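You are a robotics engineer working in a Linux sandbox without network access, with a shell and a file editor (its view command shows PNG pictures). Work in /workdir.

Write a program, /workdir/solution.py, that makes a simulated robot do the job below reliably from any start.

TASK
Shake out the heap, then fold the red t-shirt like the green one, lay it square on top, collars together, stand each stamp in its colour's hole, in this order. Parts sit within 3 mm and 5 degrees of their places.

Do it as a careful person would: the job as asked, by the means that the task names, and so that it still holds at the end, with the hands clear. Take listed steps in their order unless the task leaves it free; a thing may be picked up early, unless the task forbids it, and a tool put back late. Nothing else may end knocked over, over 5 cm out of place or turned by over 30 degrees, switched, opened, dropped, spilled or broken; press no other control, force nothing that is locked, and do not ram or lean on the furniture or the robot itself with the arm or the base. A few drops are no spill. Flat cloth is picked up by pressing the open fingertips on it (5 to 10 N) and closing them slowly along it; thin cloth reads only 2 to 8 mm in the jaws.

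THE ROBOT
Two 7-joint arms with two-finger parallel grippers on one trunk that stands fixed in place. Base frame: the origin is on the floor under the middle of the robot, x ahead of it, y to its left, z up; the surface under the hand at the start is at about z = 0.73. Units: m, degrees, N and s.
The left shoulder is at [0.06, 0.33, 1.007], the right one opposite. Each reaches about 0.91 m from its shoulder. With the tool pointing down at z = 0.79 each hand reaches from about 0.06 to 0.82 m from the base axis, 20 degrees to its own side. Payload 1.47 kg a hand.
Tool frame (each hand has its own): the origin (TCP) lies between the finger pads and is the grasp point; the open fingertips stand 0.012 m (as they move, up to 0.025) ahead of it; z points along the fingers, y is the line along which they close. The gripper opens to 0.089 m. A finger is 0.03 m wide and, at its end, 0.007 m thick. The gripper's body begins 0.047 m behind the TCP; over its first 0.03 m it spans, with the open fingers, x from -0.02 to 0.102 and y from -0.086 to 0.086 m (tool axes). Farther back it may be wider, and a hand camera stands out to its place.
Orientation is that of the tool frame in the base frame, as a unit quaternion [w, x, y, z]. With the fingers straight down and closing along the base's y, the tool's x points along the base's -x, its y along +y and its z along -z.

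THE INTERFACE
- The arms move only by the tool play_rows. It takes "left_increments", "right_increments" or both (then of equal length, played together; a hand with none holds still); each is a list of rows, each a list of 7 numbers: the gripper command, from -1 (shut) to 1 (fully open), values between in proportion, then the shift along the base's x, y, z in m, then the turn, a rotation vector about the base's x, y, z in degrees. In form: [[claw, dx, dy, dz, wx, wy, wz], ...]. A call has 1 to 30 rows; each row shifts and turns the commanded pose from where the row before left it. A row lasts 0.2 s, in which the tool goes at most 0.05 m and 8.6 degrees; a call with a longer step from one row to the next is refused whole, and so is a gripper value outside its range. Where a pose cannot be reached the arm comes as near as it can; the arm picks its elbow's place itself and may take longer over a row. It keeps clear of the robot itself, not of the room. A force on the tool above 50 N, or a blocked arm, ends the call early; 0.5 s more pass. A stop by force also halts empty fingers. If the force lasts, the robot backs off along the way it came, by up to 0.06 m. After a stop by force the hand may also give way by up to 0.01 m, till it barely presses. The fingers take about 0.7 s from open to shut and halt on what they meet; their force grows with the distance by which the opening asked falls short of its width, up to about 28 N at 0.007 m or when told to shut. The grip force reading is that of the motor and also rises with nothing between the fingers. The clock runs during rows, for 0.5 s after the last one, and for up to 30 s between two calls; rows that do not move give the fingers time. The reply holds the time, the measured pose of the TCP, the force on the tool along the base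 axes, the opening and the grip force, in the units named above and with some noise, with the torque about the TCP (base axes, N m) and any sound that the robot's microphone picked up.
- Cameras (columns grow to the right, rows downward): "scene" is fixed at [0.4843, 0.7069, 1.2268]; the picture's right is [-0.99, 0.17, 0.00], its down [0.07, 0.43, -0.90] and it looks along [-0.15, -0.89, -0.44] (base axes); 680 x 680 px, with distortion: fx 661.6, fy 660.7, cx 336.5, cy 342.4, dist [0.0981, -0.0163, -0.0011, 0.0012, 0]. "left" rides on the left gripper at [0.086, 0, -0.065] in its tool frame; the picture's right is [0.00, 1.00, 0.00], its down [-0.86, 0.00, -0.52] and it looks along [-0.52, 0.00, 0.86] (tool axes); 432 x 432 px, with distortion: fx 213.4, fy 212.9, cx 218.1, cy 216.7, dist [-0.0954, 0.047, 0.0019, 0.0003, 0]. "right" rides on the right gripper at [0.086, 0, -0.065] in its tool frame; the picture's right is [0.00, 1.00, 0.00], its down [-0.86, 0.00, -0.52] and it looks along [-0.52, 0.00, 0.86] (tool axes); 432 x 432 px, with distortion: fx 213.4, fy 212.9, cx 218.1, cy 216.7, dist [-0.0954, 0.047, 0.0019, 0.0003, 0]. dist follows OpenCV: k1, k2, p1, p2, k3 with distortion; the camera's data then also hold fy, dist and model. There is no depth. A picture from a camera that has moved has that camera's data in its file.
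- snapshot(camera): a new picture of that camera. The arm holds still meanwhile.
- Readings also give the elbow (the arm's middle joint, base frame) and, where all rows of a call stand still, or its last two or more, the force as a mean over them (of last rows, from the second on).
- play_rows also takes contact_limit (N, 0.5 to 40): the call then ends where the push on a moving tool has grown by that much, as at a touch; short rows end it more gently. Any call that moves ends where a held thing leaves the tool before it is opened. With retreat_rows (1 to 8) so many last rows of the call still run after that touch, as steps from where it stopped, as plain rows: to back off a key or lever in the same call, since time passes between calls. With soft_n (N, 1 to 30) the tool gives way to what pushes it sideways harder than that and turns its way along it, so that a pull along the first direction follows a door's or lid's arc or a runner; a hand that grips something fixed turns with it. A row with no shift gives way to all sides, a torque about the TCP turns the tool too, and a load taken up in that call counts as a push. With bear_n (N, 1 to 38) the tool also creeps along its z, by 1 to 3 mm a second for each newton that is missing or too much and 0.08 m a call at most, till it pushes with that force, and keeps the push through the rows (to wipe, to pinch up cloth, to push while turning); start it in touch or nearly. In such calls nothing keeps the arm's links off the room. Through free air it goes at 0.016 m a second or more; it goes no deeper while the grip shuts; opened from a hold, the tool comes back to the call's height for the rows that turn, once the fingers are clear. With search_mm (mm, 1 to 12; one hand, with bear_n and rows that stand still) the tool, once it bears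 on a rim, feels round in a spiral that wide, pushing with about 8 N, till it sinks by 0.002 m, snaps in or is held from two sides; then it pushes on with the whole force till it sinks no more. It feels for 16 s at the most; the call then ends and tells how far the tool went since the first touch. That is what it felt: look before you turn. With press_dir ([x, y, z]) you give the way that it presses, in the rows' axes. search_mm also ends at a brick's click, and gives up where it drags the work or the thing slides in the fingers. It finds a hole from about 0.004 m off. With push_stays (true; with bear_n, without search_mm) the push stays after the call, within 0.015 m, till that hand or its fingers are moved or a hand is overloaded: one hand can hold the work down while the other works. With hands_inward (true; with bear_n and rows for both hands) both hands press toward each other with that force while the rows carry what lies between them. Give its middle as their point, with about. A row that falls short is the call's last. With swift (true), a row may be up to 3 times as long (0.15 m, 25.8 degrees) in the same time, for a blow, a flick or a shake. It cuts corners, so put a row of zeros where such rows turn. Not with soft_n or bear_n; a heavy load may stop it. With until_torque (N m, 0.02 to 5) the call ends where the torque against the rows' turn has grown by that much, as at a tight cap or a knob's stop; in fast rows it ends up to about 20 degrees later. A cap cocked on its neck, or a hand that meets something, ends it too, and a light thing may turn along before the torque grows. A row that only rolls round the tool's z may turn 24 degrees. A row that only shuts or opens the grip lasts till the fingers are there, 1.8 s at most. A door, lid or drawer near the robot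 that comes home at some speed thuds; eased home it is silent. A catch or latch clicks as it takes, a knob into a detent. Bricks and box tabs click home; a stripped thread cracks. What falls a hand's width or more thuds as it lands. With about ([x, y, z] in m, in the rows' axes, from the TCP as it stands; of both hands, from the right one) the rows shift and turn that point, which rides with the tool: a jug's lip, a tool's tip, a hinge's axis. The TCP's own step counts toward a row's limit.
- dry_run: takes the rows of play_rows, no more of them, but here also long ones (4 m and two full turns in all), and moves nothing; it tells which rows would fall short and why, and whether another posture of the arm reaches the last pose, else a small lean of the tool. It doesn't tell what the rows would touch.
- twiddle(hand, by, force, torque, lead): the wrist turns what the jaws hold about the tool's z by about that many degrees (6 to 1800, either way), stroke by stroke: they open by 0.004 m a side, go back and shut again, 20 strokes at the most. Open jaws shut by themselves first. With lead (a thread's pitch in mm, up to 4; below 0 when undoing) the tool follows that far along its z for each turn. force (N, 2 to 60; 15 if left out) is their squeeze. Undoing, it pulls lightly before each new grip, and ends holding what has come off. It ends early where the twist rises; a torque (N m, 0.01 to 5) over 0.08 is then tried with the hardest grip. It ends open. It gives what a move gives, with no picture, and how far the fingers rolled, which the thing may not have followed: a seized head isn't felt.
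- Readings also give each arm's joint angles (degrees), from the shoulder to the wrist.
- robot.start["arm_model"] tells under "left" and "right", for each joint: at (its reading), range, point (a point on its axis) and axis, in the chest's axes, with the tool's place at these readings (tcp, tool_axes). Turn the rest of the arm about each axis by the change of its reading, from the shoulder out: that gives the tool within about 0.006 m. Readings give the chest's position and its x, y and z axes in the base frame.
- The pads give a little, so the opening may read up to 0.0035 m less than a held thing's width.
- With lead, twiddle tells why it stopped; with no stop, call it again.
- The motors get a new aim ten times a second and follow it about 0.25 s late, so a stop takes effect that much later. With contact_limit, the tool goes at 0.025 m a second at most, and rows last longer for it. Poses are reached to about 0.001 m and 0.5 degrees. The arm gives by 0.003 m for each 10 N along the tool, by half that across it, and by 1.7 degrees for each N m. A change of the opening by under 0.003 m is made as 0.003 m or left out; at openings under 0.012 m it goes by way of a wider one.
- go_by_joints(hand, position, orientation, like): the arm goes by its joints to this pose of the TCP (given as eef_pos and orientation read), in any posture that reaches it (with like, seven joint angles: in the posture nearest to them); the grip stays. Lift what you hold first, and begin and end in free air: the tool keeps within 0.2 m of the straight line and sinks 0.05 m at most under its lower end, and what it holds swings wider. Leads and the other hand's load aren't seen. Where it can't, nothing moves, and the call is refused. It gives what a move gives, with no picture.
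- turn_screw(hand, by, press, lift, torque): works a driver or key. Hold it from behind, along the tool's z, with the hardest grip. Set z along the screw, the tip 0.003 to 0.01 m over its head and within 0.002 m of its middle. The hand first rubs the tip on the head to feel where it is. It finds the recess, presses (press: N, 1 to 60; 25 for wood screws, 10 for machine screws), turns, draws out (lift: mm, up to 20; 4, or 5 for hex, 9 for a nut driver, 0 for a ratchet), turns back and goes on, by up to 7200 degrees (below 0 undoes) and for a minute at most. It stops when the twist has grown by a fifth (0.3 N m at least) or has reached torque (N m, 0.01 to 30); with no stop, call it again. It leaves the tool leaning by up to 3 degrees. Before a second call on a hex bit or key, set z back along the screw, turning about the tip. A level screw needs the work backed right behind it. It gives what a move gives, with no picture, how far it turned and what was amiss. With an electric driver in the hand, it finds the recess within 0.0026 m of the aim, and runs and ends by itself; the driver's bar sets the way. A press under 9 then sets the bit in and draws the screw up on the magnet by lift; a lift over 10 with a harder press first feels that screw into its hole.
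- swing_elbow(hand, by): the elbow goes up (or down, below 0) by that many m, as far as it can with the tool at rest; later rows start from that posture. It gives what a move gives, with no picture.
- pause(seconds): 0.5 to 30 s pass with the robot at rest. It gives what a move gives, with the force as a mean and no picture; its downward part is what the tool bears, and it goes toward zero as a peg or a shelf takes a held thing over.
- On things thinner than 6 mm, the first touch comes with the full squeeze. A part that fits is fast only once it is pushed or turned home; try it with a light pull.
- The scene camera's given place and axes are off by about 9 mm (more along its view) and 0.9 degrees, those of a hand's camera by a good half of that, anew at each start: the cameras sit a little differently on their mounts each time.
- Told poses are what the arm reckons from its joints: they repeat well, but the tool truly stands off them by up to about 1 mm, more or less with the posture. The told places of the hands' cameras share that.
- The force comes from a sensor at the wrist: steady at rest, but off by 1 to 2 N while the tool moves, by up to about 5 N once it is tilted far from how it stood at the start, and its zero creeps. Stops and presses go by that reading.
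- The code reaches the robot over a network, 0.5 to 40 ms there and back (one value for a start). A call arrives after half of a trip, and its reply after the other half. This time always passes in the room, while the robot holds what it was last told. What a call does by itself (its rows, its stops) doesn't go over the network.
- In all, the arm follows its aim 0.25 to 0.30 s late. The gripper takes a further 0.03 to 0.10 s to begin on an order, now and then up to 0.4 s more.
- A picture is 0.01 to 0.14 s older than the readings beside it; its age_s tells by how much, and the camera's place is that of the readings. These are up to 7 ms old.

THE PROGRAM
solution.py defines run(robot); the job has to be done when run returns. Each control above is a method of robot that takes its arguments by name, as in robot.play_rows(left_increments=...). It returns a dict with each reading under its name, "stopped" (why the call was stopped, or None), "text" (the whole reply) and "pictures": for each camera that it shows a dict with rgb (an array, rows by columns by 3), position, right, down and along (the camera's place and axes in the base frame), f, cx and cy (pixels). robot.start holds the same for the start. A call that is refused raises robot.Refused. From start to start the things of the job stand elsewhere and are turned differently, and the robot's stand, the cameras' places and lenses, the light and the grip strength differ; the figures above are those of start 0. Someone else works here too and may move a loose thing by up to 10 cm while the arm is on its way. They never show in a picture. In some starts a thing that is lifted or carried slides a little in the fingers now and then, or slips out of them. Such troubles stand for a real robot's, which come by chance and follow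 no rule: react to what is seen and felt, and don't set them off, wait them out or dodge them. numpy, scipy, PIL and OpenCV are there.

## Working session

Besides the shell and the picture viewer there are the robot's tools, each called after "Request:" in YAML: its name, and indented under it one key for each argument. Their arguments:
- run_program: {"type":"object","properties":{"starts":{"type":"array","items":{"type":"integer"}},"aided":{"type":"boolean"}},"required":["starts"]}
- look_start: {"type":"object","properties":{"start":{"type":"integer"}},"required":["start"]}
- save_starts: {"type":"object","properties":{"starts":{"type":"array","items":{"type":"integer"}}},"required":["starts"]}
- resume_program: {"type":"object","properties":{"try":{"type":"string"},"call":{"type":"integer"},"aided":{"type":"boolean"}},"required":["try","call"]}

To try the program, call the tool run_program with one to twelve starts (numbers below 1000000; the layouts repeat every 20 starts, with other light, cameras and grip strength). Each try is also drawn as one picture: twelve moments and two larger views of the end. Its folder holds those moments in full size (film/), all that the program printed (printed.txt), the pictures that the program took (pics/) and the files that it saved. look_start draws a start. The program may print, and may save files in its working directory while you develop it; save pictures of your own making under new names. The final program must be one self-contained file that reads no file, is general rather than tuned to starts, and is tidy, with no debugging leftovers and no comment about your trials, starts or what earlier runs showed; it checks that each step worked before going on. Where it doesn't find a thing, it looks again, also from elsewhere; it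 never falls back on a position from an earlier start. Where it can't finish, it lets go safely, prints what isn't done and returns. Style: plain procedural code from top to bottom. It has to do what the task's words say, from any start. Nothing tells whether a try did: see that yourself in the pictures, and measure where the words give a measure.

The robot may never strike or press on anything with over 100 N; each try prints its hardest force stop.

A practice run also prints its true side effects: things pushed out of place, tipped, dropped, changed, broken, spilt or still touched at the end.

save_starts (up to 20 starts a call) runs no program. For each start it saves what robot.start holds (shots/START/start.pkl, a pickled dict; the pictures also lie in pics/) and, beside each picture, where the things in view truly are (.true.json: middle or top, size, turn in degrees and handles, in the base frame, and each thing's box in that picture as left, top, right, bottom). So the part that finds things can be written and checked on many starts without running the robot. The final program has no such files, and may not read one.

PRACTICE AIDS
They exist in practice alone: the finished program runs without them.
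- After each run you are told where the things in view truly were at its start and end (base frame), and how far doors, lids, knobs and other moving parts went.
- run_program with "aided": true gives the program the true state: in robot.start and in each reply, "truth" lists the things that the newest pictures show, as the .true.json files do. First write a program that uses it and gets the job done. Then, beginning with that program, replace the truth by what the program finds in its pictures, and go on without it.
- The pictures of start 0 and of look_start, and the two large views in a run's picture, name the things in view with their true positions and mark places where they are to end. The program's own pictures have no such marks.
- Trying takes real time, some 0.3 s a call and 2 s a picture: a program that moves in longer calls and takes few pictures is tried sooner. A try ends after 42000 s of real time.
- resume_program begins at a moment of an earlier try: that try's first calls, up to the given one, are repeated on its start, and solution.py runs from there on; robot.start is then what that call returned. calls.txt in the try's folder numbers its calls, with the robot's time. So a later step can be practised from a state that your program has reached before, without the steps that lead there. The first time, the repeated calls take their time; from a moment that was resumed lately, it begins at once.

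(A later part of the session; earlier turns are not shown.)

View /workdir/tmp/a.png

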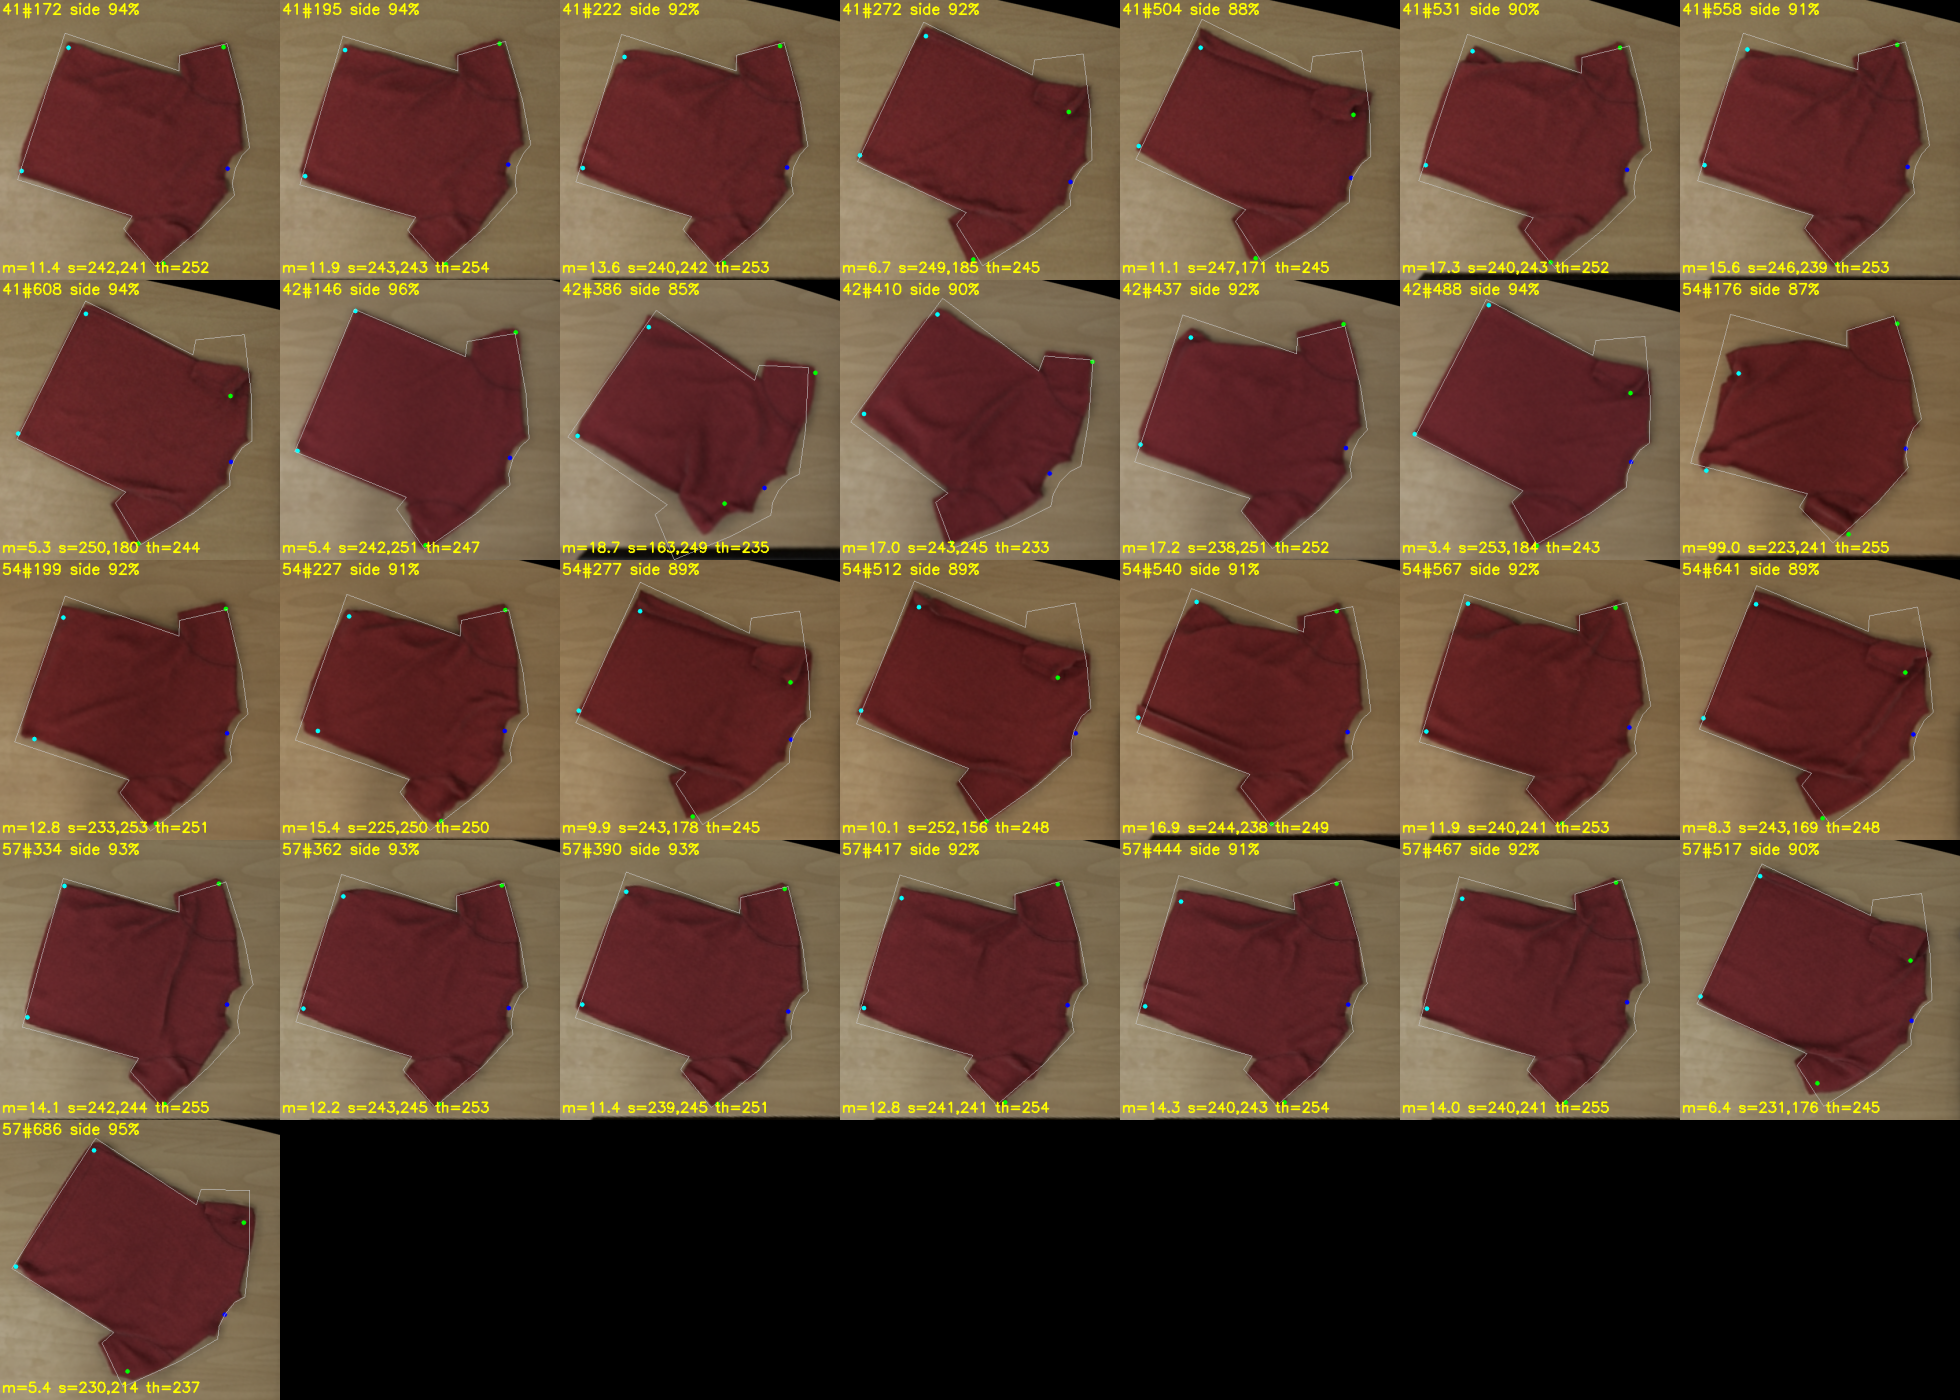

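```bash
cd /workdir; wc -l src/*; cat src/a_head.py src/b_motion.py
```

```text
   57 src/a_head.py
  267 src/b_motion.py
  206 src/c_see.py
  158 src/d_shirt.py
  446 src/e_cloth.py
  231 src/f_stamps.py
   37 src/g_main.py
 1402 total
"""Shake out a t-shirt, fold it, lay it on the folded one and stand the stamps in their holes.

A hand's state is (x, y, z, yaw, lean x, lean y, opening): the hand's camera looks toward
`yaw`, the fingers close across that direction and point `lean` degrees off straight down.
"""
import time
from itertools import zip_longest

import cv2
import numpy as np
from scipy.ndimage import map_coordinates
from scipy.optimize import least_squares, linear_sum_assignment
from scipy.spatial.distance import cdist
from scipy.spatial.transform import Rotation

HANDS = ('left', 'right')
DOWN = np.diag([-1.0, 1.0, -1.0])
TABLE = 0.73
WIDE = 0.0888
HOME = {'left': (0.44, 0.40, 1.10), 'right': (0.52, -0.27, 1.12)}
CAMERA = np.array([0.086, 0, -0.065])

STRIP_Z = TABLE + 0.024
RING_RADIUS = 0.020
RING_PITCH = 0.0462
STAMP_RADIUS = 0.011
STAMP_HEIGHT = 0.056

# Shares of red, green and blue under white light: the six colours, the tray's card and the table.
COLOURS = ('red', 'orange', 'yellow', 'green', 'blue', 'purple')
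TINTS = np.array([(0.572, 0.209, 0.219), (0.551, 0.302, 0.147), (0.475, 0.401, 0.124), (0.270, 0.417, 0.313),
                  (0.261, 0.303, 0.436), (0.333, 0.233, 0.434), (0.447, 0.345, 0.208)])
WOOD = np.array([0.383, 0.338, 0.279])

state = {}


def unit(v):
    return np.asarray(v, float) / max(np.linalg.norm(v), 1e-9)


def length(v):
    return np.linalg.norm(v, axis=-1)


def angle(v):
    return float(np.degrees(np.arctan2(v[1], v[0])))


def heading(degrees):
    return np.stack([np.cos(np.radians(degrees)), np.sin(np.radians(degrees))], -1)


def wrap(degrees):
    return (degrees + 180) % 360 - 180


# ---------------------------------------------------------------- moving

def at(xy=None, z=None, yaw=None, lean=None, width=None):
    """A hand's state; what is left out stays as it was."""
    s = np.full(7, np.nan)
    for place, value in ((slice(0, 2), xy), (2, z), (3, yaw), (slice(4, 6), lean), (6, width)):
        if value is not None:
            s[place] = value
    return s


def filled(first, *changes):
    """The states that follow from a first one by a series of changes."""
    states = [first]
    for change in changes:
        states.append(np.where(np.isnan(change), states[-1], change))
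    return np.array(states)


def frame(s):
    lean = Rotation.from_rotvec(s[..., [5, 4, 4]] * [1, -1, 0], degrees=True)
    return (lean * Rotation.from_rotvec(s[..., 3:4] * [0, 0, 1], degrees=True)).as_matrix() @ DOWN


def reading(hand, name):
    return np.array(state['reply'][hand + '_' + name], float)


def tool_axes(hand):
    return Rotation.from_quat(np.roll(reading(hand, 'orientation'), -1)).as_matrix()


def measured(hand, near):
    """The state that the hand reads, with the opening and the nearest yaw of `near`."""
    axes = tool_axes(hand)
    lean = unit(axes[:2, 2]) * np.degrees(np.arccos(np.clip(-axes[2, 2], -1, 1)))
    level = Rotation.from_rotvec([-lean[1], lean[0], 0], degrees=True).apply(axes[:, 0])
    return np.array([*reading(hand, 'eef_pos'), near[3] + wrap(angle(-level) - near[3]), *lean, near[6]])


def call(name, **arguments):
    state['reply'] = getattr(state['robot'], name)(**arguments)
    return state['reply']


def go(*legs, **options):
    """Moves along straight legs, each {hand: state}; tells whether the end was reached.

    A leg may also give its least number of `rows`, or the longest `step` of a row.
    """
    hands = [h for h in HANDS if any(h in leg for leg in legs)]
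    track = {h: [state['aim'][h]] for h in hands}
    for leg in legs:
        ends = {h: filled(track[h][-1], leg.get(h, at())) for h in hands}
        step = leg.get('step', 0.048)
        need = max(max(length((b - a)[:3]) / step, length((b - a)[3:6]) / (160 * max(step, 0.048))) for a, b in ends.values())
        rows = max(leg.get('rows', 1), int(np.ceil(need)))
        for h, (a, b) in ends.items():
            track[h] += list(np.linspace(a, b, rows + 1)[1:])
    for first in range(0, len(track[hands[0]]) - 1, 30):
        part = {h: np.array(track[h][first:first + 31]) for h in hands}
        rows = {}
        for h, s in part.items():
            turns = Rotation.from_matrix(frame(s[1:]) @ frame(s[:-1]).transpose(0, 2, 1)).as_rotvec(degrees=True)
            rows[h + '_increments'] = np.c_[np.clip(2 * s[1:, 6] / WIDE - 1, -1, 1), np.diff(s[:, :3], axis=0), turns].tolist()
        reply = call('play_rows', **rows, **options)
        short = bool(reply['stopped']) or 'out of reach' in reply['text']
        for h, s in part.items():
            nearest = s[np.argmin(length(s[:, :3] - reading(h, 'eef_pos')))]
            state['aim'][h] = measured(h, nearest) if short else s[-1]
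        if short:
            return False
    return True


def shoulder(hand):
    return np.array(state['model'][hand]['point'][0]) + state['chest']


def reach_lean(hand, xy, z):
    """The least lean, away from the shoulder or toward it, at which the arm reaches a place with ease."""
    away = np.asarray(xy) - shoulder(hand)[:2]
    leans = np.arange(-30.0, 65.0)
    cos, sin = heading(leans).T
    out = length(away) - 0.076 * cos - 0.247 * sin
    wrist = np.hypot(out, z - shoulder(hand)[2] + 0.247 * cos - 0.076 * sin)
    return unit(away) * leans[np.argmin(np.maximum(wrist - 0.61, 0) + np.maximum(0.16 - out, 0) + 1e-5 * np.abs(leans))]


# ---------------------------------------------------------------- choosing postures

TOOL_BALLS = np.array([[0, 0, -0.25], [0, 0, -0.17], [0, 0, -0.10], [0, 0.045, -0.06], [0, -0.045, -0.06], [0.088, 0, -0.078],
                       [-0.036, 0, -0.085], [0, 0, 0]])
BALL_RADII = np.array([0.08, 0.065, 0.06, 0.08, 0.06, 0.05, 0.05, 0.045, 0.045, 0.042, 0.03, 0.03, 0.03, 0.028, 0.025])
ELBOW_TO_WALL = 0.14
ARM_TO_ARM = 0.01
SWIVELS = (0, 14, -14, 28, -28, 42, -42, 58, -58)
SWING = np.array([0.06, 0.15, 0.3, 0.5, 0.7, 0.85, 0.94, 1.0])
CLEAR_Z = TABLE + 0.14


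def arm_pose(hand, joints):
    """For many sets of joint angles: the TCP, the tool's axes and each joint's point and axis."""
    model = state['model'][hand]
    axes, origin = np.tile(np.eye(3), (len(joints), 1, 1)), np.tile(state['chest'], (len(joints), 1))
    points, directions = [], []
    for point, axis, change in zip(np.array(model['point']), np.array(model['axis']), (joints - model['at']).T):
        points.append(axes @ point + origin)
        directions.append(axes @ axis)
        axes = axes @ Rotation.from_rotvec(np.outer(change, axis), degrees=True).as_matrix()
        origin = points[-1] - axes @ point
    return axes @ model['tcp'] + origin, axes @ np.array(model['tool_axes']).T, np.stack(points, 1), np.stack(directions, 1)


def step_toward(hand, joints, states):
    """One least-norm step of the joints toward the states, as the robot's own solver takes it."""
    tcp, axes, points, directions = arm_pose(hand, joints)
    jacobian = np.concatenate([np.cross(directions, tcp[:, None] - points), directions], 2)
    error = np.c_[states[:, :3] - tcp, Rotation.from_matrix(frame(states) @ axes.transpose(0, 2, 1)).as_rotvec()]
    push = np.linalg.solve(jacobian.transpose(0, 2, 1) @ jacobian + 1e-4 * np.eye(6), error[..., None])
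    return joints + np.clip(np.degrees(jacobian @ push)[..., 0], -30, 30)


def postures(hand, states, swivels):
    """The joint angles that reach the states with the elbow swung aside by so many degrees."""
    signs = np.array([1, 1, 1] if hand == 'right' else [-1, 1, -1])
    bearings = np.array([angle(s[:2] - shoulder(hand)[:2]) for s in states])
    joints = np.tile([0.0, 10, 0, 105, 0, 85, 0], (len(states), 1))
    joints[:, 0], joints[:, 6] = signs[0] * bearings, signs[0] * wrap(bearings + 180 - states[:, 3])
    for _ in range(6):
        joints = step_toward(hand, joints * [1, 1, 0, 1, 1, 1, 1], states)
    line = arm_pose(hand, joints)[2][:, 5] - shoulder(hand)
    swing = Rotation.from_rotvec(line * (swivels / length(line))[:, None], degrees=True)
    upper = (swing * Rotation.from_euler('ZYZ', signs * joints[:, :3], degrees=True)).as_euler('ZYZ', degrees=True)
    upper = signs * wrap(np.where(np.abs(wrap(upper[:, :1] - bearings[:, None])) > 90, upper * (1, -1, 1) + (180, 0, 180), upper))
    for rounds in range(9):
        joints = step_toward(hand, np.c_[upper, joints[:, 3:]] if rounds < 5 else joints, states)
    return wrap(joints)


def arm_balls(hand, joints):
    """Balls that cover the arm, and the room (m) left to the wall, the table, the robot's own parts and the arm's limits."""
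    tcp, axes, points, directions = arm_pose(hand, joints)
    top, elbow, wrist = points[:, 1], points[:, 3], points[:, 5]
    links = np.stack([(top + elbow) / 2, elbow, elbow - 0.06 * directions[:, 3], (2 * elbow + wrist) / 3, (elbow + 2 * wrist) / 3,
                      wrist - 0.045 * directions[:, 5], wrist + 0.045 * directions[:, 5]], 1)
    balls = np.concatenate([links, tcp[:, None] + TOOL_BALLS @ axes.transpose(0, 2, 1)], 1)
    low, high = np.array(state['model'][hand]['range']).T
    return balls, np.min([(balls[..., 1] - BALL_RADII).min(1) - state['wall'],
                          (balls[..., 2] - BALL_RADII)[:, :-1].min(1) - TABLE,
                          (length(balls[..., :2]) - BALL_RADII).min(1),
                          (length(balls[:, 9:, :2] - shoulder(hand)[:2]) - BALL_RADII[9:]).min(1) - 0.06,
                          0.003 * (np.minimum(joints - low, high - joints).min(1) - 5),
                          0.643 - length(wrist - top)], 0)


def rehearse_swing(hand, start, end):
    """The balls along the joints' straight ways between postures, and the least room on each way."""
    start, end = np.broadcast_arrays(start, end)
    balls, room = arm_balls(hand, (start + (end - start) * SWING[:, None, None]).reshape(-1, 7))
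    balls, room = balls.reshape(len(SWING), len(start), -1, 3), room.reshape(len(SWING), -1)
    first, tips = arm_pose(hand, start)[0], balls[:, :, -1]
    astray = length(tips - first - (tips[-1] - first) * SWING[:, None, None])
    height = (balls[..., 2] - BALL_RADII).min(2) - TABLE - STAMP_HEIGHT
    sinking = np.minimum(first[:, 2], tips[-1, :, 2]) - tips[..., 2]
    return list(balls), np.min([room + 0.01 * (1 - SWING[:, None]), 0.2 - astray, height, 0.045 - sinking], (0, 1))


def home(hand):
    """The state and the posture in which a hand waits."""
    s = at(HOME[hand][:2], HOME[hand][2], 180, (0, 0), WIDE)
    return s, postures(hand, s[None], np.zeros(1))[0]


def clear_of_work(hand, s):
    """The state near `s` from which a hand can swing home."""
    return np.r_[s[0], np.clip(s[1], HOME[hand][1] - 0.68, HOME[hand][1] + 0.68), max(s[2], CLEAR_Z), s[3:]]


def rehearse(hand, ways):
    """Tries each way with the arm's model, from several postures, with the swings to it and home again.

    Gives for each trial: the way's number, the first posture, the balls along it and the least room.
    """
    number = np.repeat(np.arange(len(ways)), len(SWIVELS))
    states = np.array([[*way, clear_of_work(hand, way[-1])] for way in ways])[number]
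    first = joints = postures(hand, states[:, 0], np.tile(SWIVELS, len(ways)))
    coming, room = rehearse_swing(hand, reading(hand, 'joint angles'), first)
    track = []
    for a, b in zip(states.transpose(1, 0, 2), states.transpose(1, 0, 2)[1:]):
        steps = int(max(length((b - a)[:, :3]).max() / 0.1, length((b - a)[:, 3:6]).max() / 24)) + 1
        for quarter in np.array_split(np.linspace(a, b, 4 * steps + 1)[1:], 4):
            for between in quarter:
                before, joints = joints, step_toward(hand, joints, between)
                singular = np.hypot(np.sin(np.radians(joints[:, 1])), np.cos(np.radians(joints[:, 2])))
                room = np.min([room, 0.005 * (20 - np.abs(joints - before).max(1)), 0.15 * (singular - 0.2)], 0)
            balls, free = arm_balls(hand, joints)
            room = np.min([room, free, 0.5 * (balls[:, 1, 1] - state['wall'] - ELBOW_TO_WALL)], 0)
            track.append(balls)
    leaving, free = rehearse_swing(hand, joints, home(hand)[1])
    # The left arm comes first and leaves last.
    if hand == 'left':
        track = coming + coming[-1:] * len(SWING) + track + track[-1:] * len(SWING) + leaving
    else:
        track = coming[:1] * len(SWING) + coming + track + leaving + leaving[-1:] * len(SWING)
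    return number, first, np.stack(track, 1), np.minimum(room, free)


def best_plan(ways, costs=None):
    """Of each hand's possible ways (rows of states, all equally long) the roomiest set.

    Gives its room and {hand: (way, first posture)}; a hand without ways keeps still.
    """
    trials = {}
    for h in HANDS:
        if h in ways:
            number, first, balls, room = rehearse(h, ways[h])
            worth = np.minimum(room, 0.04) + 0.05 * room - 2e-5 * np.abs(first - reading(h, 'joint angles'))[:, :3].max(1)
            worth -= (np.asarray(costs[h])[number] if costs else 0) + (room < 0)
            ranks = np.argsort(np.argsort(-worth.reshape(-1, len(SWIVELS)), 1), 1).ravel()
            keep = np.argsort(0.01 * ranks - worth)[:70 if len(ways) == 2 else 300]
            trials[h] = number[keep], first[keep], balls[keep], room[keep], worth[keep]
        else:
            trials[h] = None, None, arm_balls(h, reading(h, 'joint angles')[None])[0][None], np.ones(1), np.zeros(1)
    left, right = trials['left'], trials['right']
    gaps = np.inf
    for a, b in zip_longest(left[2].swapaxes(0, 1), right[2].swapaxes(0, 1), fillvalue=min(left[2], right[2], key=np.size)[:, 0]):
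        gaps = np.minimum(gaps, cdist(a.reshape(-1, 3), b.reshape(-1, 3)))
    gaps = gaps.reshape(len(left[2]), len(BALL_RADII), len(right[2]), -1) - BALL_RADII - BALL_RADII[:, None, None]
    apart = gaps.min((1, 3)) - ARM_TO_ARM
    worth = left[4][:, None] + right[4] + np.minimum(apart, 0.04) + 0.05 * apart - (apart < 0)
    picks = dict(zip(HANDS, np.unravel_index(np.argmax(worth), worth.shape)))
    room = min(apart[picks['left'], picks['right']], *(trials[h][3][picks[h]] for h in HANDS))
    state['worth'] = worth.max()
    return room, {h: (np.array(ways[h][trials[h][0][picks[h]]]), trials[h][1][picks[h]]) for h in ways}


def swing(hand, s, joints):
    """Takes an arm by its joints to a state; tells whether it got there in the posture asked."""
    try:
        reply = call('go_by_joints', hand=hand, position=s[:3].tolist(), like=joints.tolist(),
                     orientation=np.roll(Rotation.from_matrix(frame(s)).as_quat(), 1).tolist())
    except state['robot'].Refused:
        return False
    s = np.r_[s[:6], state['aim'][hand][6]]
    state['aim'][hand] = measured(hand, s) if reply['stopped'] else s
    return not reply['stopped'] and length(reading(hand, 'elbow') - arm_pose(hand, joints[None])[2][0, 3]) < 0.03


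def begin_plan(plan):
    """Sets the fingers and swings the arms to the first states of their ways."""
    openings = {h: at(width=way[0, 6]) for h, (way, _) in plan.items() if abs(way[0, 6] - state['aim'][h][6]) > 0.003}
    if openings:
        go(openings)
    return all(swing(h, plan[h][0][0], plan[h][1]) for h in HANDS if h in plan)


def go_home(*hands):
    """Lifts the hands clear of the table and swings the arms home, the right one first."""
    clear = {h: clear_of_work(h, state['aim'][h]) for h in hands}
    if any(length(s - state['aim'][h]) > 0.005 for h, s in clear.items()):
        go({h: at(z=s[2]) for h, s in clear.items()}, clear)
    for hand in sorted(hands, reverse=True):
        for z in (TABLE + 0.22, TABLE + 0.3, HOME[hand][2]):
            if swing(hand, *home(hand)):
                break
            go({hand: at(z=z)})
```

```bash
cd /workdir; cat src/e_cloth.py
```

```text
# ---------------------------------------------------------------- handling cloth
#
# A hold is (place, closing direction, route). A route's rows are (x, y, height, turn): where the
# fingertips go after the pinch, how high over the table, and how far the hand has turned by then.

BITE = 0.036
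PILE_TILTS = (-14, -7, 0, 7, 14, 24)
P = dict(attempts=14, rounds=5, limit=27000, hard=33000, narrow=0.008)


def fingertips_at(xy, height, yaw, lean, width):
    cos, sin = heading(length(lean))
    return at(xy - 0.024 * sin * unit(lean), TABLE + height + 0.024 * cos + 0.012 * sin, yaw, lean, width)


def cloth_way(hand, hold, yaw, tilt, bed):
    """The states of one hand: high over the cloth, coming down on it, shut on it, and along its route."""
    place, _, route = hold
    ahead = heading(yaw)
    lean = np.clip(1.3 * reach_lean(hand, place, TABLE + 0.08) @ ahead - tilt, -35, 35)
    corner = 0.010 * np.clip(lean / 14, -1, 1)
    states = [fingertips_at(place + corner * ahead, height, yaw, lean * ahead, width)
              for height, width in ((0.13, BITE), (0.09, BITE), (bed + 0.024, BITE), (bed, BITE), (bed + 0.012, 0))]
    for *xy, height, turn in route:
        ahead = heading(yaw + turn)
        states.append(fingertips_at(xy + corner * ahead, height, yaw + turn, reach_lean(hand, xy, TABLE + height + 0.024) - tilt * ahead, 0))
    return np.array(states)


def cloth_plan(options, bed=0.001, slack=45, tilts=(0,)):
    """Of several options, each {hand: hold}, the plan that suits the arms best; or None."""
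    plans = []
    for holds in options:
        ways, costs = {h: [] for h in holds}, {h: [] for h in holds}
        for h, hold in holds.items():
            for off in np.linspace(-slack, slack, 5):
                for yaw in (hold[1] + off - 90, hold[1] + off + 90):
                    for tilt in tilts:
                        ways[h].append(cloth_way(h, hold, yaw, tilt, bed))
                        costs[h].append(3e-4 * abs(off) + 4e-4 * length(ways[h][-1][2, 4:6]))
        room, plan = best_plan(ways, costs)
        note('option', room, state['worth'], {h: (w[3], j.round()) for h, (w, j) in plan.items()})
        if room > 0:
            plans.append((state['worth'], plan, holds))
    return max(plans, key=lambda entry: entry[0], default=(0, None, None))[1:]


def legs(plan, part, shifts=None):
    """The legs of `go` for a slice of a plan's states."""
    ways = {h: way[part] + (shifts[h] if shifts else 0) for h, (way, _) in plan.items()}
    return [dict(zip(ways, states)) for states in zip(*ways.values())]


def holding(hand):
    return state['aim'][hand][6] < 0.001 < reading(hand, 'width')


def pinch(shirt, plan, holds):
    """Pinches the cloth as planned, if it still lies as it was seen; tells whether all hands hold it."""
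    if not begin_plan(plan) or not go(*legs(plan, slice(1, 2)), {'rows': 2}):
        return False
    for hand, (place, _, _) in holds.items():
        places = place + grid((-0.03, -0.03), (0.031, 0.031), 0.005)
        to_cloth, to_print = (length(places[..., None, :] - shirt[part]).min(-1, initial=1) for part in ('cloth', 'print'))
        differ = np.mean((shows(snapshot(hand), places, TABLE + 0.004, 'red') != (to_cloth < CELL)) & (to_print > 0.015))
        note('differ', hand, differ)
        if differ > 0.3:
            return False
    near, low, raised = legs(plan, slice(2, 5))
    unloaded = {h: reading(h, 'force')[2] for h in plan}
    if not go(near, dict(low, rows=2)):
        return False
    for _ in range(int((min(s[2] for s in low.values()) - TABLE - 0.02) / 0.0015)):
        light = [h for h in plan if reading(h, 'force')[2] < unloaded[h] + 2]
        if light:
            go({h: at(z=state['aim'][h][2] - 0.0015) for h in light})
    shut = {h: at(z=state['aim'][h][2] + 0.002, width=0) for h in plan}
    return go(dict(shut, rows=2), {'rows': 2}, raised) and all(holding(h) for h in plan)


def let_go(onward):
    """Opens the hands, strokes the pinched edge over in each one's direction and leaves."""
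    sweeps = {h: at(state['aim'][h][:2] + 0.025 * unit(way)) for h, way in onward.items()}
    go({h: at(width=0.028) for h in onward}, {'rows': 2}, sweeps)
    go_home(*onward)


def give_up_hold():
    """After a failed move: lays down on the free part of the table whatever is still held."""
    held = [h for h in HANDS if holding(h)][:1]
    others = [h for h in HANDS if h not in held]
    go({h: at(width=0.04) for h in others}, {'rows': 2})
    go_home(*others)
    for hand in held:
        if state['aim'][hand][2] > TABLE + 0.2 or state['aim'][hand][1] < strip_middle()[1] + 0.04:
            free = state['shirt place'] = work_pose()[:2] - 0.08
            for xy, z in ((state['aim'][hand][:2], 1.25), (free, 1.25), (free, TABLE + 0.08)):
                go({hand: at(xy, z, None, reach_lean(hand, xy, z))})
        go({hand: at(width=0.04)}, {'rows': 2})
        go_home(hand)


def across_hands():
    return angle(state['aim']['left'][:2] - state['aim']['right'][:2])


def shake(hands):
    direction = heading(across_hands() - 90 if len(hands) == 2 else 50)
    strokes = [dict({h: at(state['aim'][h][:2] + side * direction) for h in hands}, step=0.14) for side in (0.05, -0.05, 0.05, -0.05, 0)]
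    return go(*strokes, {'rows': 10 if len(hands) == 2 else 1}, swift=True)


def handle(shirt, options, goal, hang=0, stretch=0.0, **planning):
    """Pinches the shirt and takes it along the best of the options' routes, which leave it near `goal`.

    With `hang`, so many rows of the route come after the shirt is stretched and shaken.
    Tells whether that went well; gives None where the arms can follow none of the routes.
    """
    plan, holds = cloth_plan(options, **planning)
    if plan is None:
        return None
    done = pinch(shirt, plan, holds)
    if done:
        state['shirt place'] = goal
    done = done and go(*legs(plan, slice(5, -hang or None)))
    if done and stretch:
        go(dict({h: at(state['aim'][h][:2] + side * stretch * heading(across_hands())) for h, side in zip(HANDS, (1, -1))}, step=0.005), contact_limit=2.5)
        note('stretched', length(state['aim']['left'][:2] - state['aim']['right'][:2]))
    if done and hang:
        shifts = {h: np.r_[(state['aim'][h] - way[-hang - 1])[:2], np.zeros(5)] for h, (way, _) in plan.items()}
        done = all(holding(h) for h in plan) and shake(plan) and go(*legs(plan, slice(-hang, None), shifts))
    if not done or not all(holding(h) for h in plan):
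        give_up_hold()
        return False
    let_go({h: route[-1][:2] - route[-2][:2] for h, (_, _, route) in holds.items()})
    return True


# ---------------------------------------------------------------- spreading the shirt

def inward(shirt, tip):
    """The direction in which the cloth lies from a place on its rim."""
    return unit(shirt['cloth'][length(shirt['cloth'] - tip) < 0.035].mean(0) - tip)


def edge_hold(shirt, tip, route, depth=0.013):
    """A hold on the rim, whose route is given for the rim's place."""
    way_in = inward(shirt, tip)
    route = np.array(route, float)
    route[:, :2] += depth * heading(angle(way_in) + route[:, 3])
    return tip + depth * way_in, angle(way_in), route


def farthest(shirt, place):
    return shirt['rim'][np.argmax(length(shirt['rim'] - place))]


def nearest(shirt, place):
    return shirt['rim'][np.argmin(length(shirt['rim'] - place))]


def rope_end():
    return np.array([0.46, work_pose()[1] + 0.32])


def shake_into_rope(shirt, tips):
    """Shakes the shirt by one of some places on its rim and lays it down as a long rope."""
    start, end = rope_end() - (0.04, 0.53), rope_end()
    holds = [edge_hold(shirt, tip, [(*(2 * tip + start) / 3, 0.2, 0), (*start, 0.52, 0), (*(end - (0, 0.05)), 0.05, 0), (*end, 0.02, 0)]) for tip in tips]
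    return handle(shirt, [{'left': hold} for hold in holds], end - (0, 0.21), hang=2, bed=0.003, slack=60)


def hang_and_lay(shirt, pairs, hanging, stretch, ends, aside=0.0, flip=None):
    """Lifts the shirt by a pair of places (left, right), stretches and shakes it, and draws it out on the table.

    `hanging` is how far it hangs down, `ends` are where along the work area's first axis the hands may
    come down, and `flip` asks to turn the shirt over, or not to.
    """
    options, drop = [], hanging + 0.025
    for left, right in pairs:
        middle, half, line = (left + right) / 2, length(left - right) / 2, angle(left - right)
        trailing = local((*middle, line), shirt['cloth'].mean(0))[0]
        for last, skew in ends:
            work = work_pose() + (0, 0, skew)
            turn = wrap(work[2] - line)
            if abs(turn) > 130 or flip not in (None, trailing * last > 0):
                continue
            first = last - np.sign(last) * (hanging + 0.04)
            high, start, low, end = placed(work, np.c_[(0.5 * first, first, last - 0.07 * np.sign(last), last), [aside] * 4])
            stations = [(middle + (high - middle) * share, 0.06 + (drop - 0.06) * share, turn * share) for share in np.linspace(0, 1, 5)]
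            stations += [(start, drop - 0.02, turn), (low, 0.05, turn), (end, 0.010, turn)]
            routes = [[(*(centre + side * half * heading(line + by)), height, by) for centre, height, by in stations] for side in (1, -1)]
            options.append({h: edge_hold(shirt, tip, route) for h, tip, route in zip(HANDS, (left, right), routes)})
    return handle(shirt, options, work_pose()[:2], hang=3, stretch=stretch, bed=0.002)


def over_tray(shirt):
    return np.sum(np.abs(local(tray_pose(), shirt['cloth'])).max(1) < 0.15) > 150


def take_off_tray(shirt):
    """Lifts the shirt off the tray by its middle and lays it on the free part of the table."""
    place, free = shirt['cloth'][np.argmin(length(shirt['cloth'] - shirt['cloth'].mean(0)))], work_pose()[:2] - (0.06, 0.08)
    route = np.array([(*place, 0.2, 0), (*place, 0.42, 0), (*(free - (0, 0.08)), 0.42, 0), (*free, 0.05, 0)])
    return handle(shirt, [{hand: (place, 0, route)} for hand in HANDS], free, bed=0.029, slack=72)


def apex_and_end(shirt):
    """For a shirt that was laid by two far corners: the corner that trailed, and the nearer of the two."""
    rim = shirt['rim']
    ends = [rim[np.argmax(local(work_pose(), rim) @ (0.5, side))] for side in (1, -1)]
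    apex = rim[np.argmin(rim @ heading(angle(ends[0] - ends[1]) - 90))]
    return apex, min(ends, key=lambda end: abs(length(end - apex) - 0.3))


def both_ways(a, b):
    return [(a, b), (b, a)]


def spreading_steps(shirt, history):
    """The steps that may spread the shirt further, the most promising first."""
    if over_tray(shirt):
        return [('tray', 0)]
    steps = []
    if shirt['collar'] is not None and shirt['area'] > 0.115:
        worth = {side: min(shirt['sleeves'][side], 0.21) - min(shirt['sleeves'][-side], 0.21) for side in shirt['hems']}
        steps += [('side', side) for side in sorted(worth, key=worth.get, reverse=True)]
    if len(shirt['hems']) == 2:
        steps.append(('hem', 0))
    if shirt['collar'] is not None:
        steps.append(('shoulders', 0))
    steps = [step for step in steps if history[-3:].count(step[0]) < 3 - (step[0] != 'side')]
    if history[-1] == 'diagonal' and shirt['area'] > 0.045:
        steps.append(('corner', 0))
    if history[-2:] == ['rope'] * 2:
        steps.append(('diagonal', 0))
    if history[-1] == 'rope':
        steps.append(('rope', 1))
    return steps + [('rope', 0)]


def spreading_step(shirt, step, side):
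    """Takes one step; tells whether it went well, or gives None where the arms can't take it."""
    if step == 'tray':
        return take_off_tray(shirt)
    if step == 'side':
        pair = nearest(shirt, shirt['hems'][side]), nearest(shirt, placed(shirt['collar'], SLEEVE * (side, 1)))
        return hang_and_lay(shirt, [pair], 0.41, 0.012, [(0.18, 0), (-0.175, -8)], flip=len(shirt['print']) > 300)
    if step == 'hem':
        return hang_and_lay(shirt, both_ways(*(nearest(shirt, hem) for hem in shirt['hems'].values())), 0.43, 0.025, [(-0.175, 0)])
    if step == 'shoulders':
        pair = [nearest(shirt, placed(shirt['collar'], SHOULDER * (side, 1))) for side in (1, -1)]
        return hang_and_lay(shirt, both_ways(*pair), 0.40, 0.012, [(0.22, 0)])
    if step == 'corner':
        return hang_and_lay(shirt, both_ways(*apex_and_end(shirt)), 0.44, 0.04, [(0.24, 0)])
    if step == 'diagonal':
        tip = farthest(shirt, rope_end())
        return hang_and_lay(shirt, [(farthest(shirt, tip), tip)], 0.31, 0.04, [(0.135, 0)], aside=0.04)
    tip = farthest(shirt, rope_end() if side else shirt['cloth'].mean(0))
    return shake_into_rope(shirt, [tip] if side else [tip, farthest(shirt, tip)])


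def lies_spread(shirt, patience):
    """Tells whether the shirt lies flat and face down in the work area, with its collar toward the tray."""
    work, pose = work_pose(), shirt['pose']
    in_place = abs(wrap(pose[2] - work[2] + 183)) < 14 and length(placed(pose, CHEST) - work[:2]) < 0.08
    flat = shirt['misfit'] < 0.007 + 0.001 * patience and min(shirt['sleeves'].values()) > 0.175 - 0.01 * patience
    return in_place and flat and len(shirt['print']) < 300


def spread_shirt():
    """Shakes the shirt out till it lies spread; gives it as it lies then, or None."""
    history = ['']
    for attempt in range(P['attempts']):
        shirt = see_shirt()
        if shirt is None or time.time() > state['began'] + P['hard']:
            return None
        survey(shirt)
        note('SHIRT', attempt, history[-1], 'area', shirt['area'], 'print', len(shirt['print']), shirt['pose'], 'misfit', shirt['misfit'], 'hems', list(shirt['hems']), 'collar', shirt['collar'] is not None, 'sleeves', *shirt['sleeves'].values())
        if history[-1] and lies_spread(shirt, history.count('side')):
            return shirt
        for step, side in spreading_steps(shirt, history):
            done = spreading_step(shirt, step, side)
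            note('STEP', step, done, side)
            if done is not None:
                history.append(step if done else step + ' failed')
                break
    return None


# ---------------------------------------------------------------- folding

def fold_side(shirt, pose, side, crease):
    """Folds one side, with its sleeve, over onto the back, so far from the middle line."""
    holds = []
    for point, way_in, line in ((HEM + (0, 0.017), (-1, 0), crease + 0.010), (CUFF, (-1, -0.1), crease + 0.017)):
        expected = placed(pose, point * (side, 1))
        tip = nearest(shirt, expected)
        way_in = unit(placed(pose, np.multiply(way_in, (side, 1))) - pose[:2]) if length(tip - expected) < 0.02 else inward(shirt, tip)
        place = tip + 0.011 * way_in
        across, up = local(pose, place) * (side, 1)
        radius = across - line
        route = [(*placed(pose, (side * (line + (radius - 0.012) * cos), up)), 0.016 + 0.8 * (radius - 0.02) * sin, 0)
                 for cos, sin in heading(np.array([40, 75, 110, 145, 180]))]
        holds.append((place, angle(way_in), np.array(route)))
    return handle(shirt, [dict(zip(HANDS, holds))], placed(pose, CHEST), slack=30)


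def end_of(shirt, toward):
    """The pose of the middle of one end of the narrow shirt, that end's corners as seen from it, and the shirt's length."""
    box, size = box_of(shirt, toward)
    rim = local(box, shirt['rim']) - (0, size[1] / 2)
    corners = np.array([rim[np.argmax(rim @ (1.3 * side, 1))] for side in (1, -1)])
    middle = np.array([corners[:, 0].mean(), 0])
    return np.r_[placed(box, middle + (0, size[1] / 2)), box[2]], corners - middle, size[1]


def end_holds(end, places, stations):
    """The holds that take two places (left, right) on an end, as seen from that end, along some stations.

    A station is (x, y, height, turn) for the middle of that end.
    """
    return {hand: (placed(end, place), end[2], np.array([(*placed((x, y, end[2] + turn), place), height, turn) for x, y, height, turn in stations]))
            for hand, place in zip(HANDS, places)}


def fold_in_half(shirt, toward):
    """Draws the narrow shirt within reach by its shoulders and lays them over onto its hem."""
    end, corners, span = end_of(shirt, toward)
    places = corners - [(0.015, 0.004), (-0.015, 0.004)]
    draw = max(min(placed(end, (0, -span))[1] - 0.26, end[1] - strip_middle()[1] + 0.04) / 0.94, -0.035)
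    stations = [(*placed(end, (0, up)), height, 0) for up, height in
                ((draw / 2, 0.07), (draw, 0.12), (draw - 0.086, 0.168), (draw - 0.196, 0.162), (draw - 0.281, 0.10), (draw - 0.331, 0.028))]
    note('HALF', end, corners.ravel(), span, draw)
    return handle(shirt, [end_holds(end, pair, stations) for pair in both_ways(*places)], placed(end, (0, draw - 0.275)), slack=16, tilts=PILE_TILTS)


def carry_to_pile(shirt, toward, green):
    """Lifts the folded shirt by its fold and lays it on the green one, its collar first."""
    end, corners, _ = end_of(shirt, toward)
    pile, half = green['pose'], green['size'][1] / 2
    turn = wrap(pile[2] + 180 - end[2])
    free = np.array([max(placed(pile, (0, half - 0.01))[0], 0.4), max(end[1], strip_middle()[1] + 0.12)])
    stations = [(*(end[:2] + (free - end[:2]) * share), height, turn * by)
                for share, by, height in ((0.1, 0, 0.10), (0.4, 0.3, 0.21), (0.7, 0.65, 0.28), (1, 1, 0.30))]
    stations += [(*placed(pile, (across, half + ahead)), height, turn) for across, ahead, height in
                 ((-0.045, 0.011, 0.30), (-0.015, 0.011, 0.295), (0, 0.011, 0.285), (0, 0.011, 0.265), (0, 0.011, 0.24), (0, 0.011, 0.24),
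                  (0, -0.049, 0.195), (0, -0.159, 0.10), (0, 0.002 - 2 * half, 0.045))]
    places = np.c_[corners[:, 0] - (0.014, -0.014), corners[:, 1] / 2 - 0.012]
    return handle(shirt, [end_holds(end, places, stations)], pile[:2], bed=0.004, slack=16, tilts=PILE_TILTS)


def make_fold(shirt, fold, *arguments):
    """Makes a fold, anew where the pinch missed; gives the shirt as it lies then, or None."""
    for _ in range(3):
        before = len(shirt['cloth'])
        done = fold(shirt, *arguments)
        note('STEP', fold.__name__.replace('fold_side', 'fold').replace('fold_in_half', 'half'), done)
        shirt = None if done is None else see_shirt()
        if shirt is None or len(shirt['cloth']) < 0.9 * before:
            return shirt
    return None


def fold_sides(shirt, width):
    """Folds both sides onto the back; gives the narrow shirt if it came out straight and so wide, or None."""
    pose, ups = shirt['pose'], np.linspace(0.02, 0.38, 7)
    shirt = make_fold(shirt, fold_side, pose, 1, width / 2)
    if shirt is None:
        return None
    (hem, hem_misfit), (collar, collar_misfit) = fit_part(shirt, pose, CORNER * (-1, 1)), fit_part(shirt, pose, COLLAR[1:])
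    foot = placed(hem, HEM * (-1, 1)) + HEM[0] * heading(pose[2] - 90)
    pose = np.r_[foot, angle(placed(collar, THROAT) - foot)]
    off = edges(shirt, pose, ups)[0] - width / 2
    note('FOLDED', 1, pose, hem_misfit, collar_misfit, off)
    if max(hem_misfit, collar_misfit) > 0.007 or np.abs(off).max() > 0.022:
        return None
    shirt = make_fold(shirt, fold_side, pose, -1, width / 2 - np.clip(np.median(off), -0.007, 0.007))
    if shirt is None:
        return None
    off = edges(shirt, pose, ups).sum(0) - width
    note('FOLDED', 2, box_of(shirt, pose[2]), off, len(shirt['print']))
    return shirt if np.abs(off).max() < 0.028 and abs(box_of(shirt, pose[2])[1][1] - NECK[1]) < 0.025 else None


def lies_folded(shirt, toward, green):
    """Tells whether the shirt lies on the table in about the green one's size, with its print up."""
    size = box_of(shirt, toward)[1]
    note('FOLDED', 3, box_of(shirt, toward), len(shirt['print']))
    return np.abs(size - green['size'] - 0.006).max() < 0.03 and len(shirt['print']) > 0.45 * len(green['print']) and not over_tray(shirt)


def untidiness(red, green, pile):
    """How far the red shirt is from lying neatly on the green one, which lies at `pile`; up to 1 is neat."""
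    rim = local(pile, red['rim'])
    beyond = np.r_[rim.max(0), -rim.min(0)] - np.tile(green['size'], 2) / 2
    collar = rim[rim[:, 1] > rim[:, 1].max() - 0.012, 0]
    prints = local(pile, red['print'].mean(0)) - local(green['pose'], green['print'].mean(0))
    faults = [np.abs(beyond - 0.005).max() / 0.015,
              np.abs(red['size'] - green['size'] - 0.011).max() / 0.019,
              abs(wrap(red['pose'][2] - pile[2])) / 4,
              (1 - len(red['cloth']) * CELL ** 2 / red['size'].prod()) / 0.14,
              abs(collar.min() + collar.max()) / 0.036,
              length(prints) / 0.025,
              (1 - len(red['print']) / len(green['print'])) / 0.4]
    note('LAID', np.round(faults, 2), beyond, red['size'], prints)
    return max(faults)


def lay_on_pile(shirt, toward):
    """Lays the folded shirt on the green one; gives how untidily it lies there, or None if it doesn't."""
    for _ in range(3):
        green = shirt and find_tray() and see_pile('green')
        if not green or not lies_folded(shirt, toward, green):
            return None
        tray = tray_pose()
        note('PILE', green['pose'], green['size'])
        done = carry_to_pile(shirt, toward, green)
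        note('STEP', 'pile', done)
        if done is None:
            return None
        if done:
            red = find_tray() and see_pile('red')
            pile = np.r_[placed(tray_pose(), local(tray, green['pose'][:2])), green['pose'][2] + tray_pose()[2] - tray[2]]
            return red and untidiness(red, green, pile)
        shirt = see_shirt()
    return None


def fold_shirt():
    """Spreads and folds the shirt and lays it on the green one, anew till it lies there neatly.

    Gives how untidily it lies there in the end, or None if it doesn't.
    """
    for patience in range(P['rounds']):
        note('ROUND', patience)
        spread = spread_shirt()
        green = spread and find_tray() and see_pile('green')
        narrow = green and fold_sides(spread, green['size'][0] - P['narrow'])
        folded = narrow and make_fold(narrow, fold_in_half, spread['pose'][2])
        fault = folded and lay_on_pile(folded, spread['pose'][2])
        if fault and fault < 1 + 0.1 * patience or time.time() > state['began'] + P['limit']:
            break
    return fault
```

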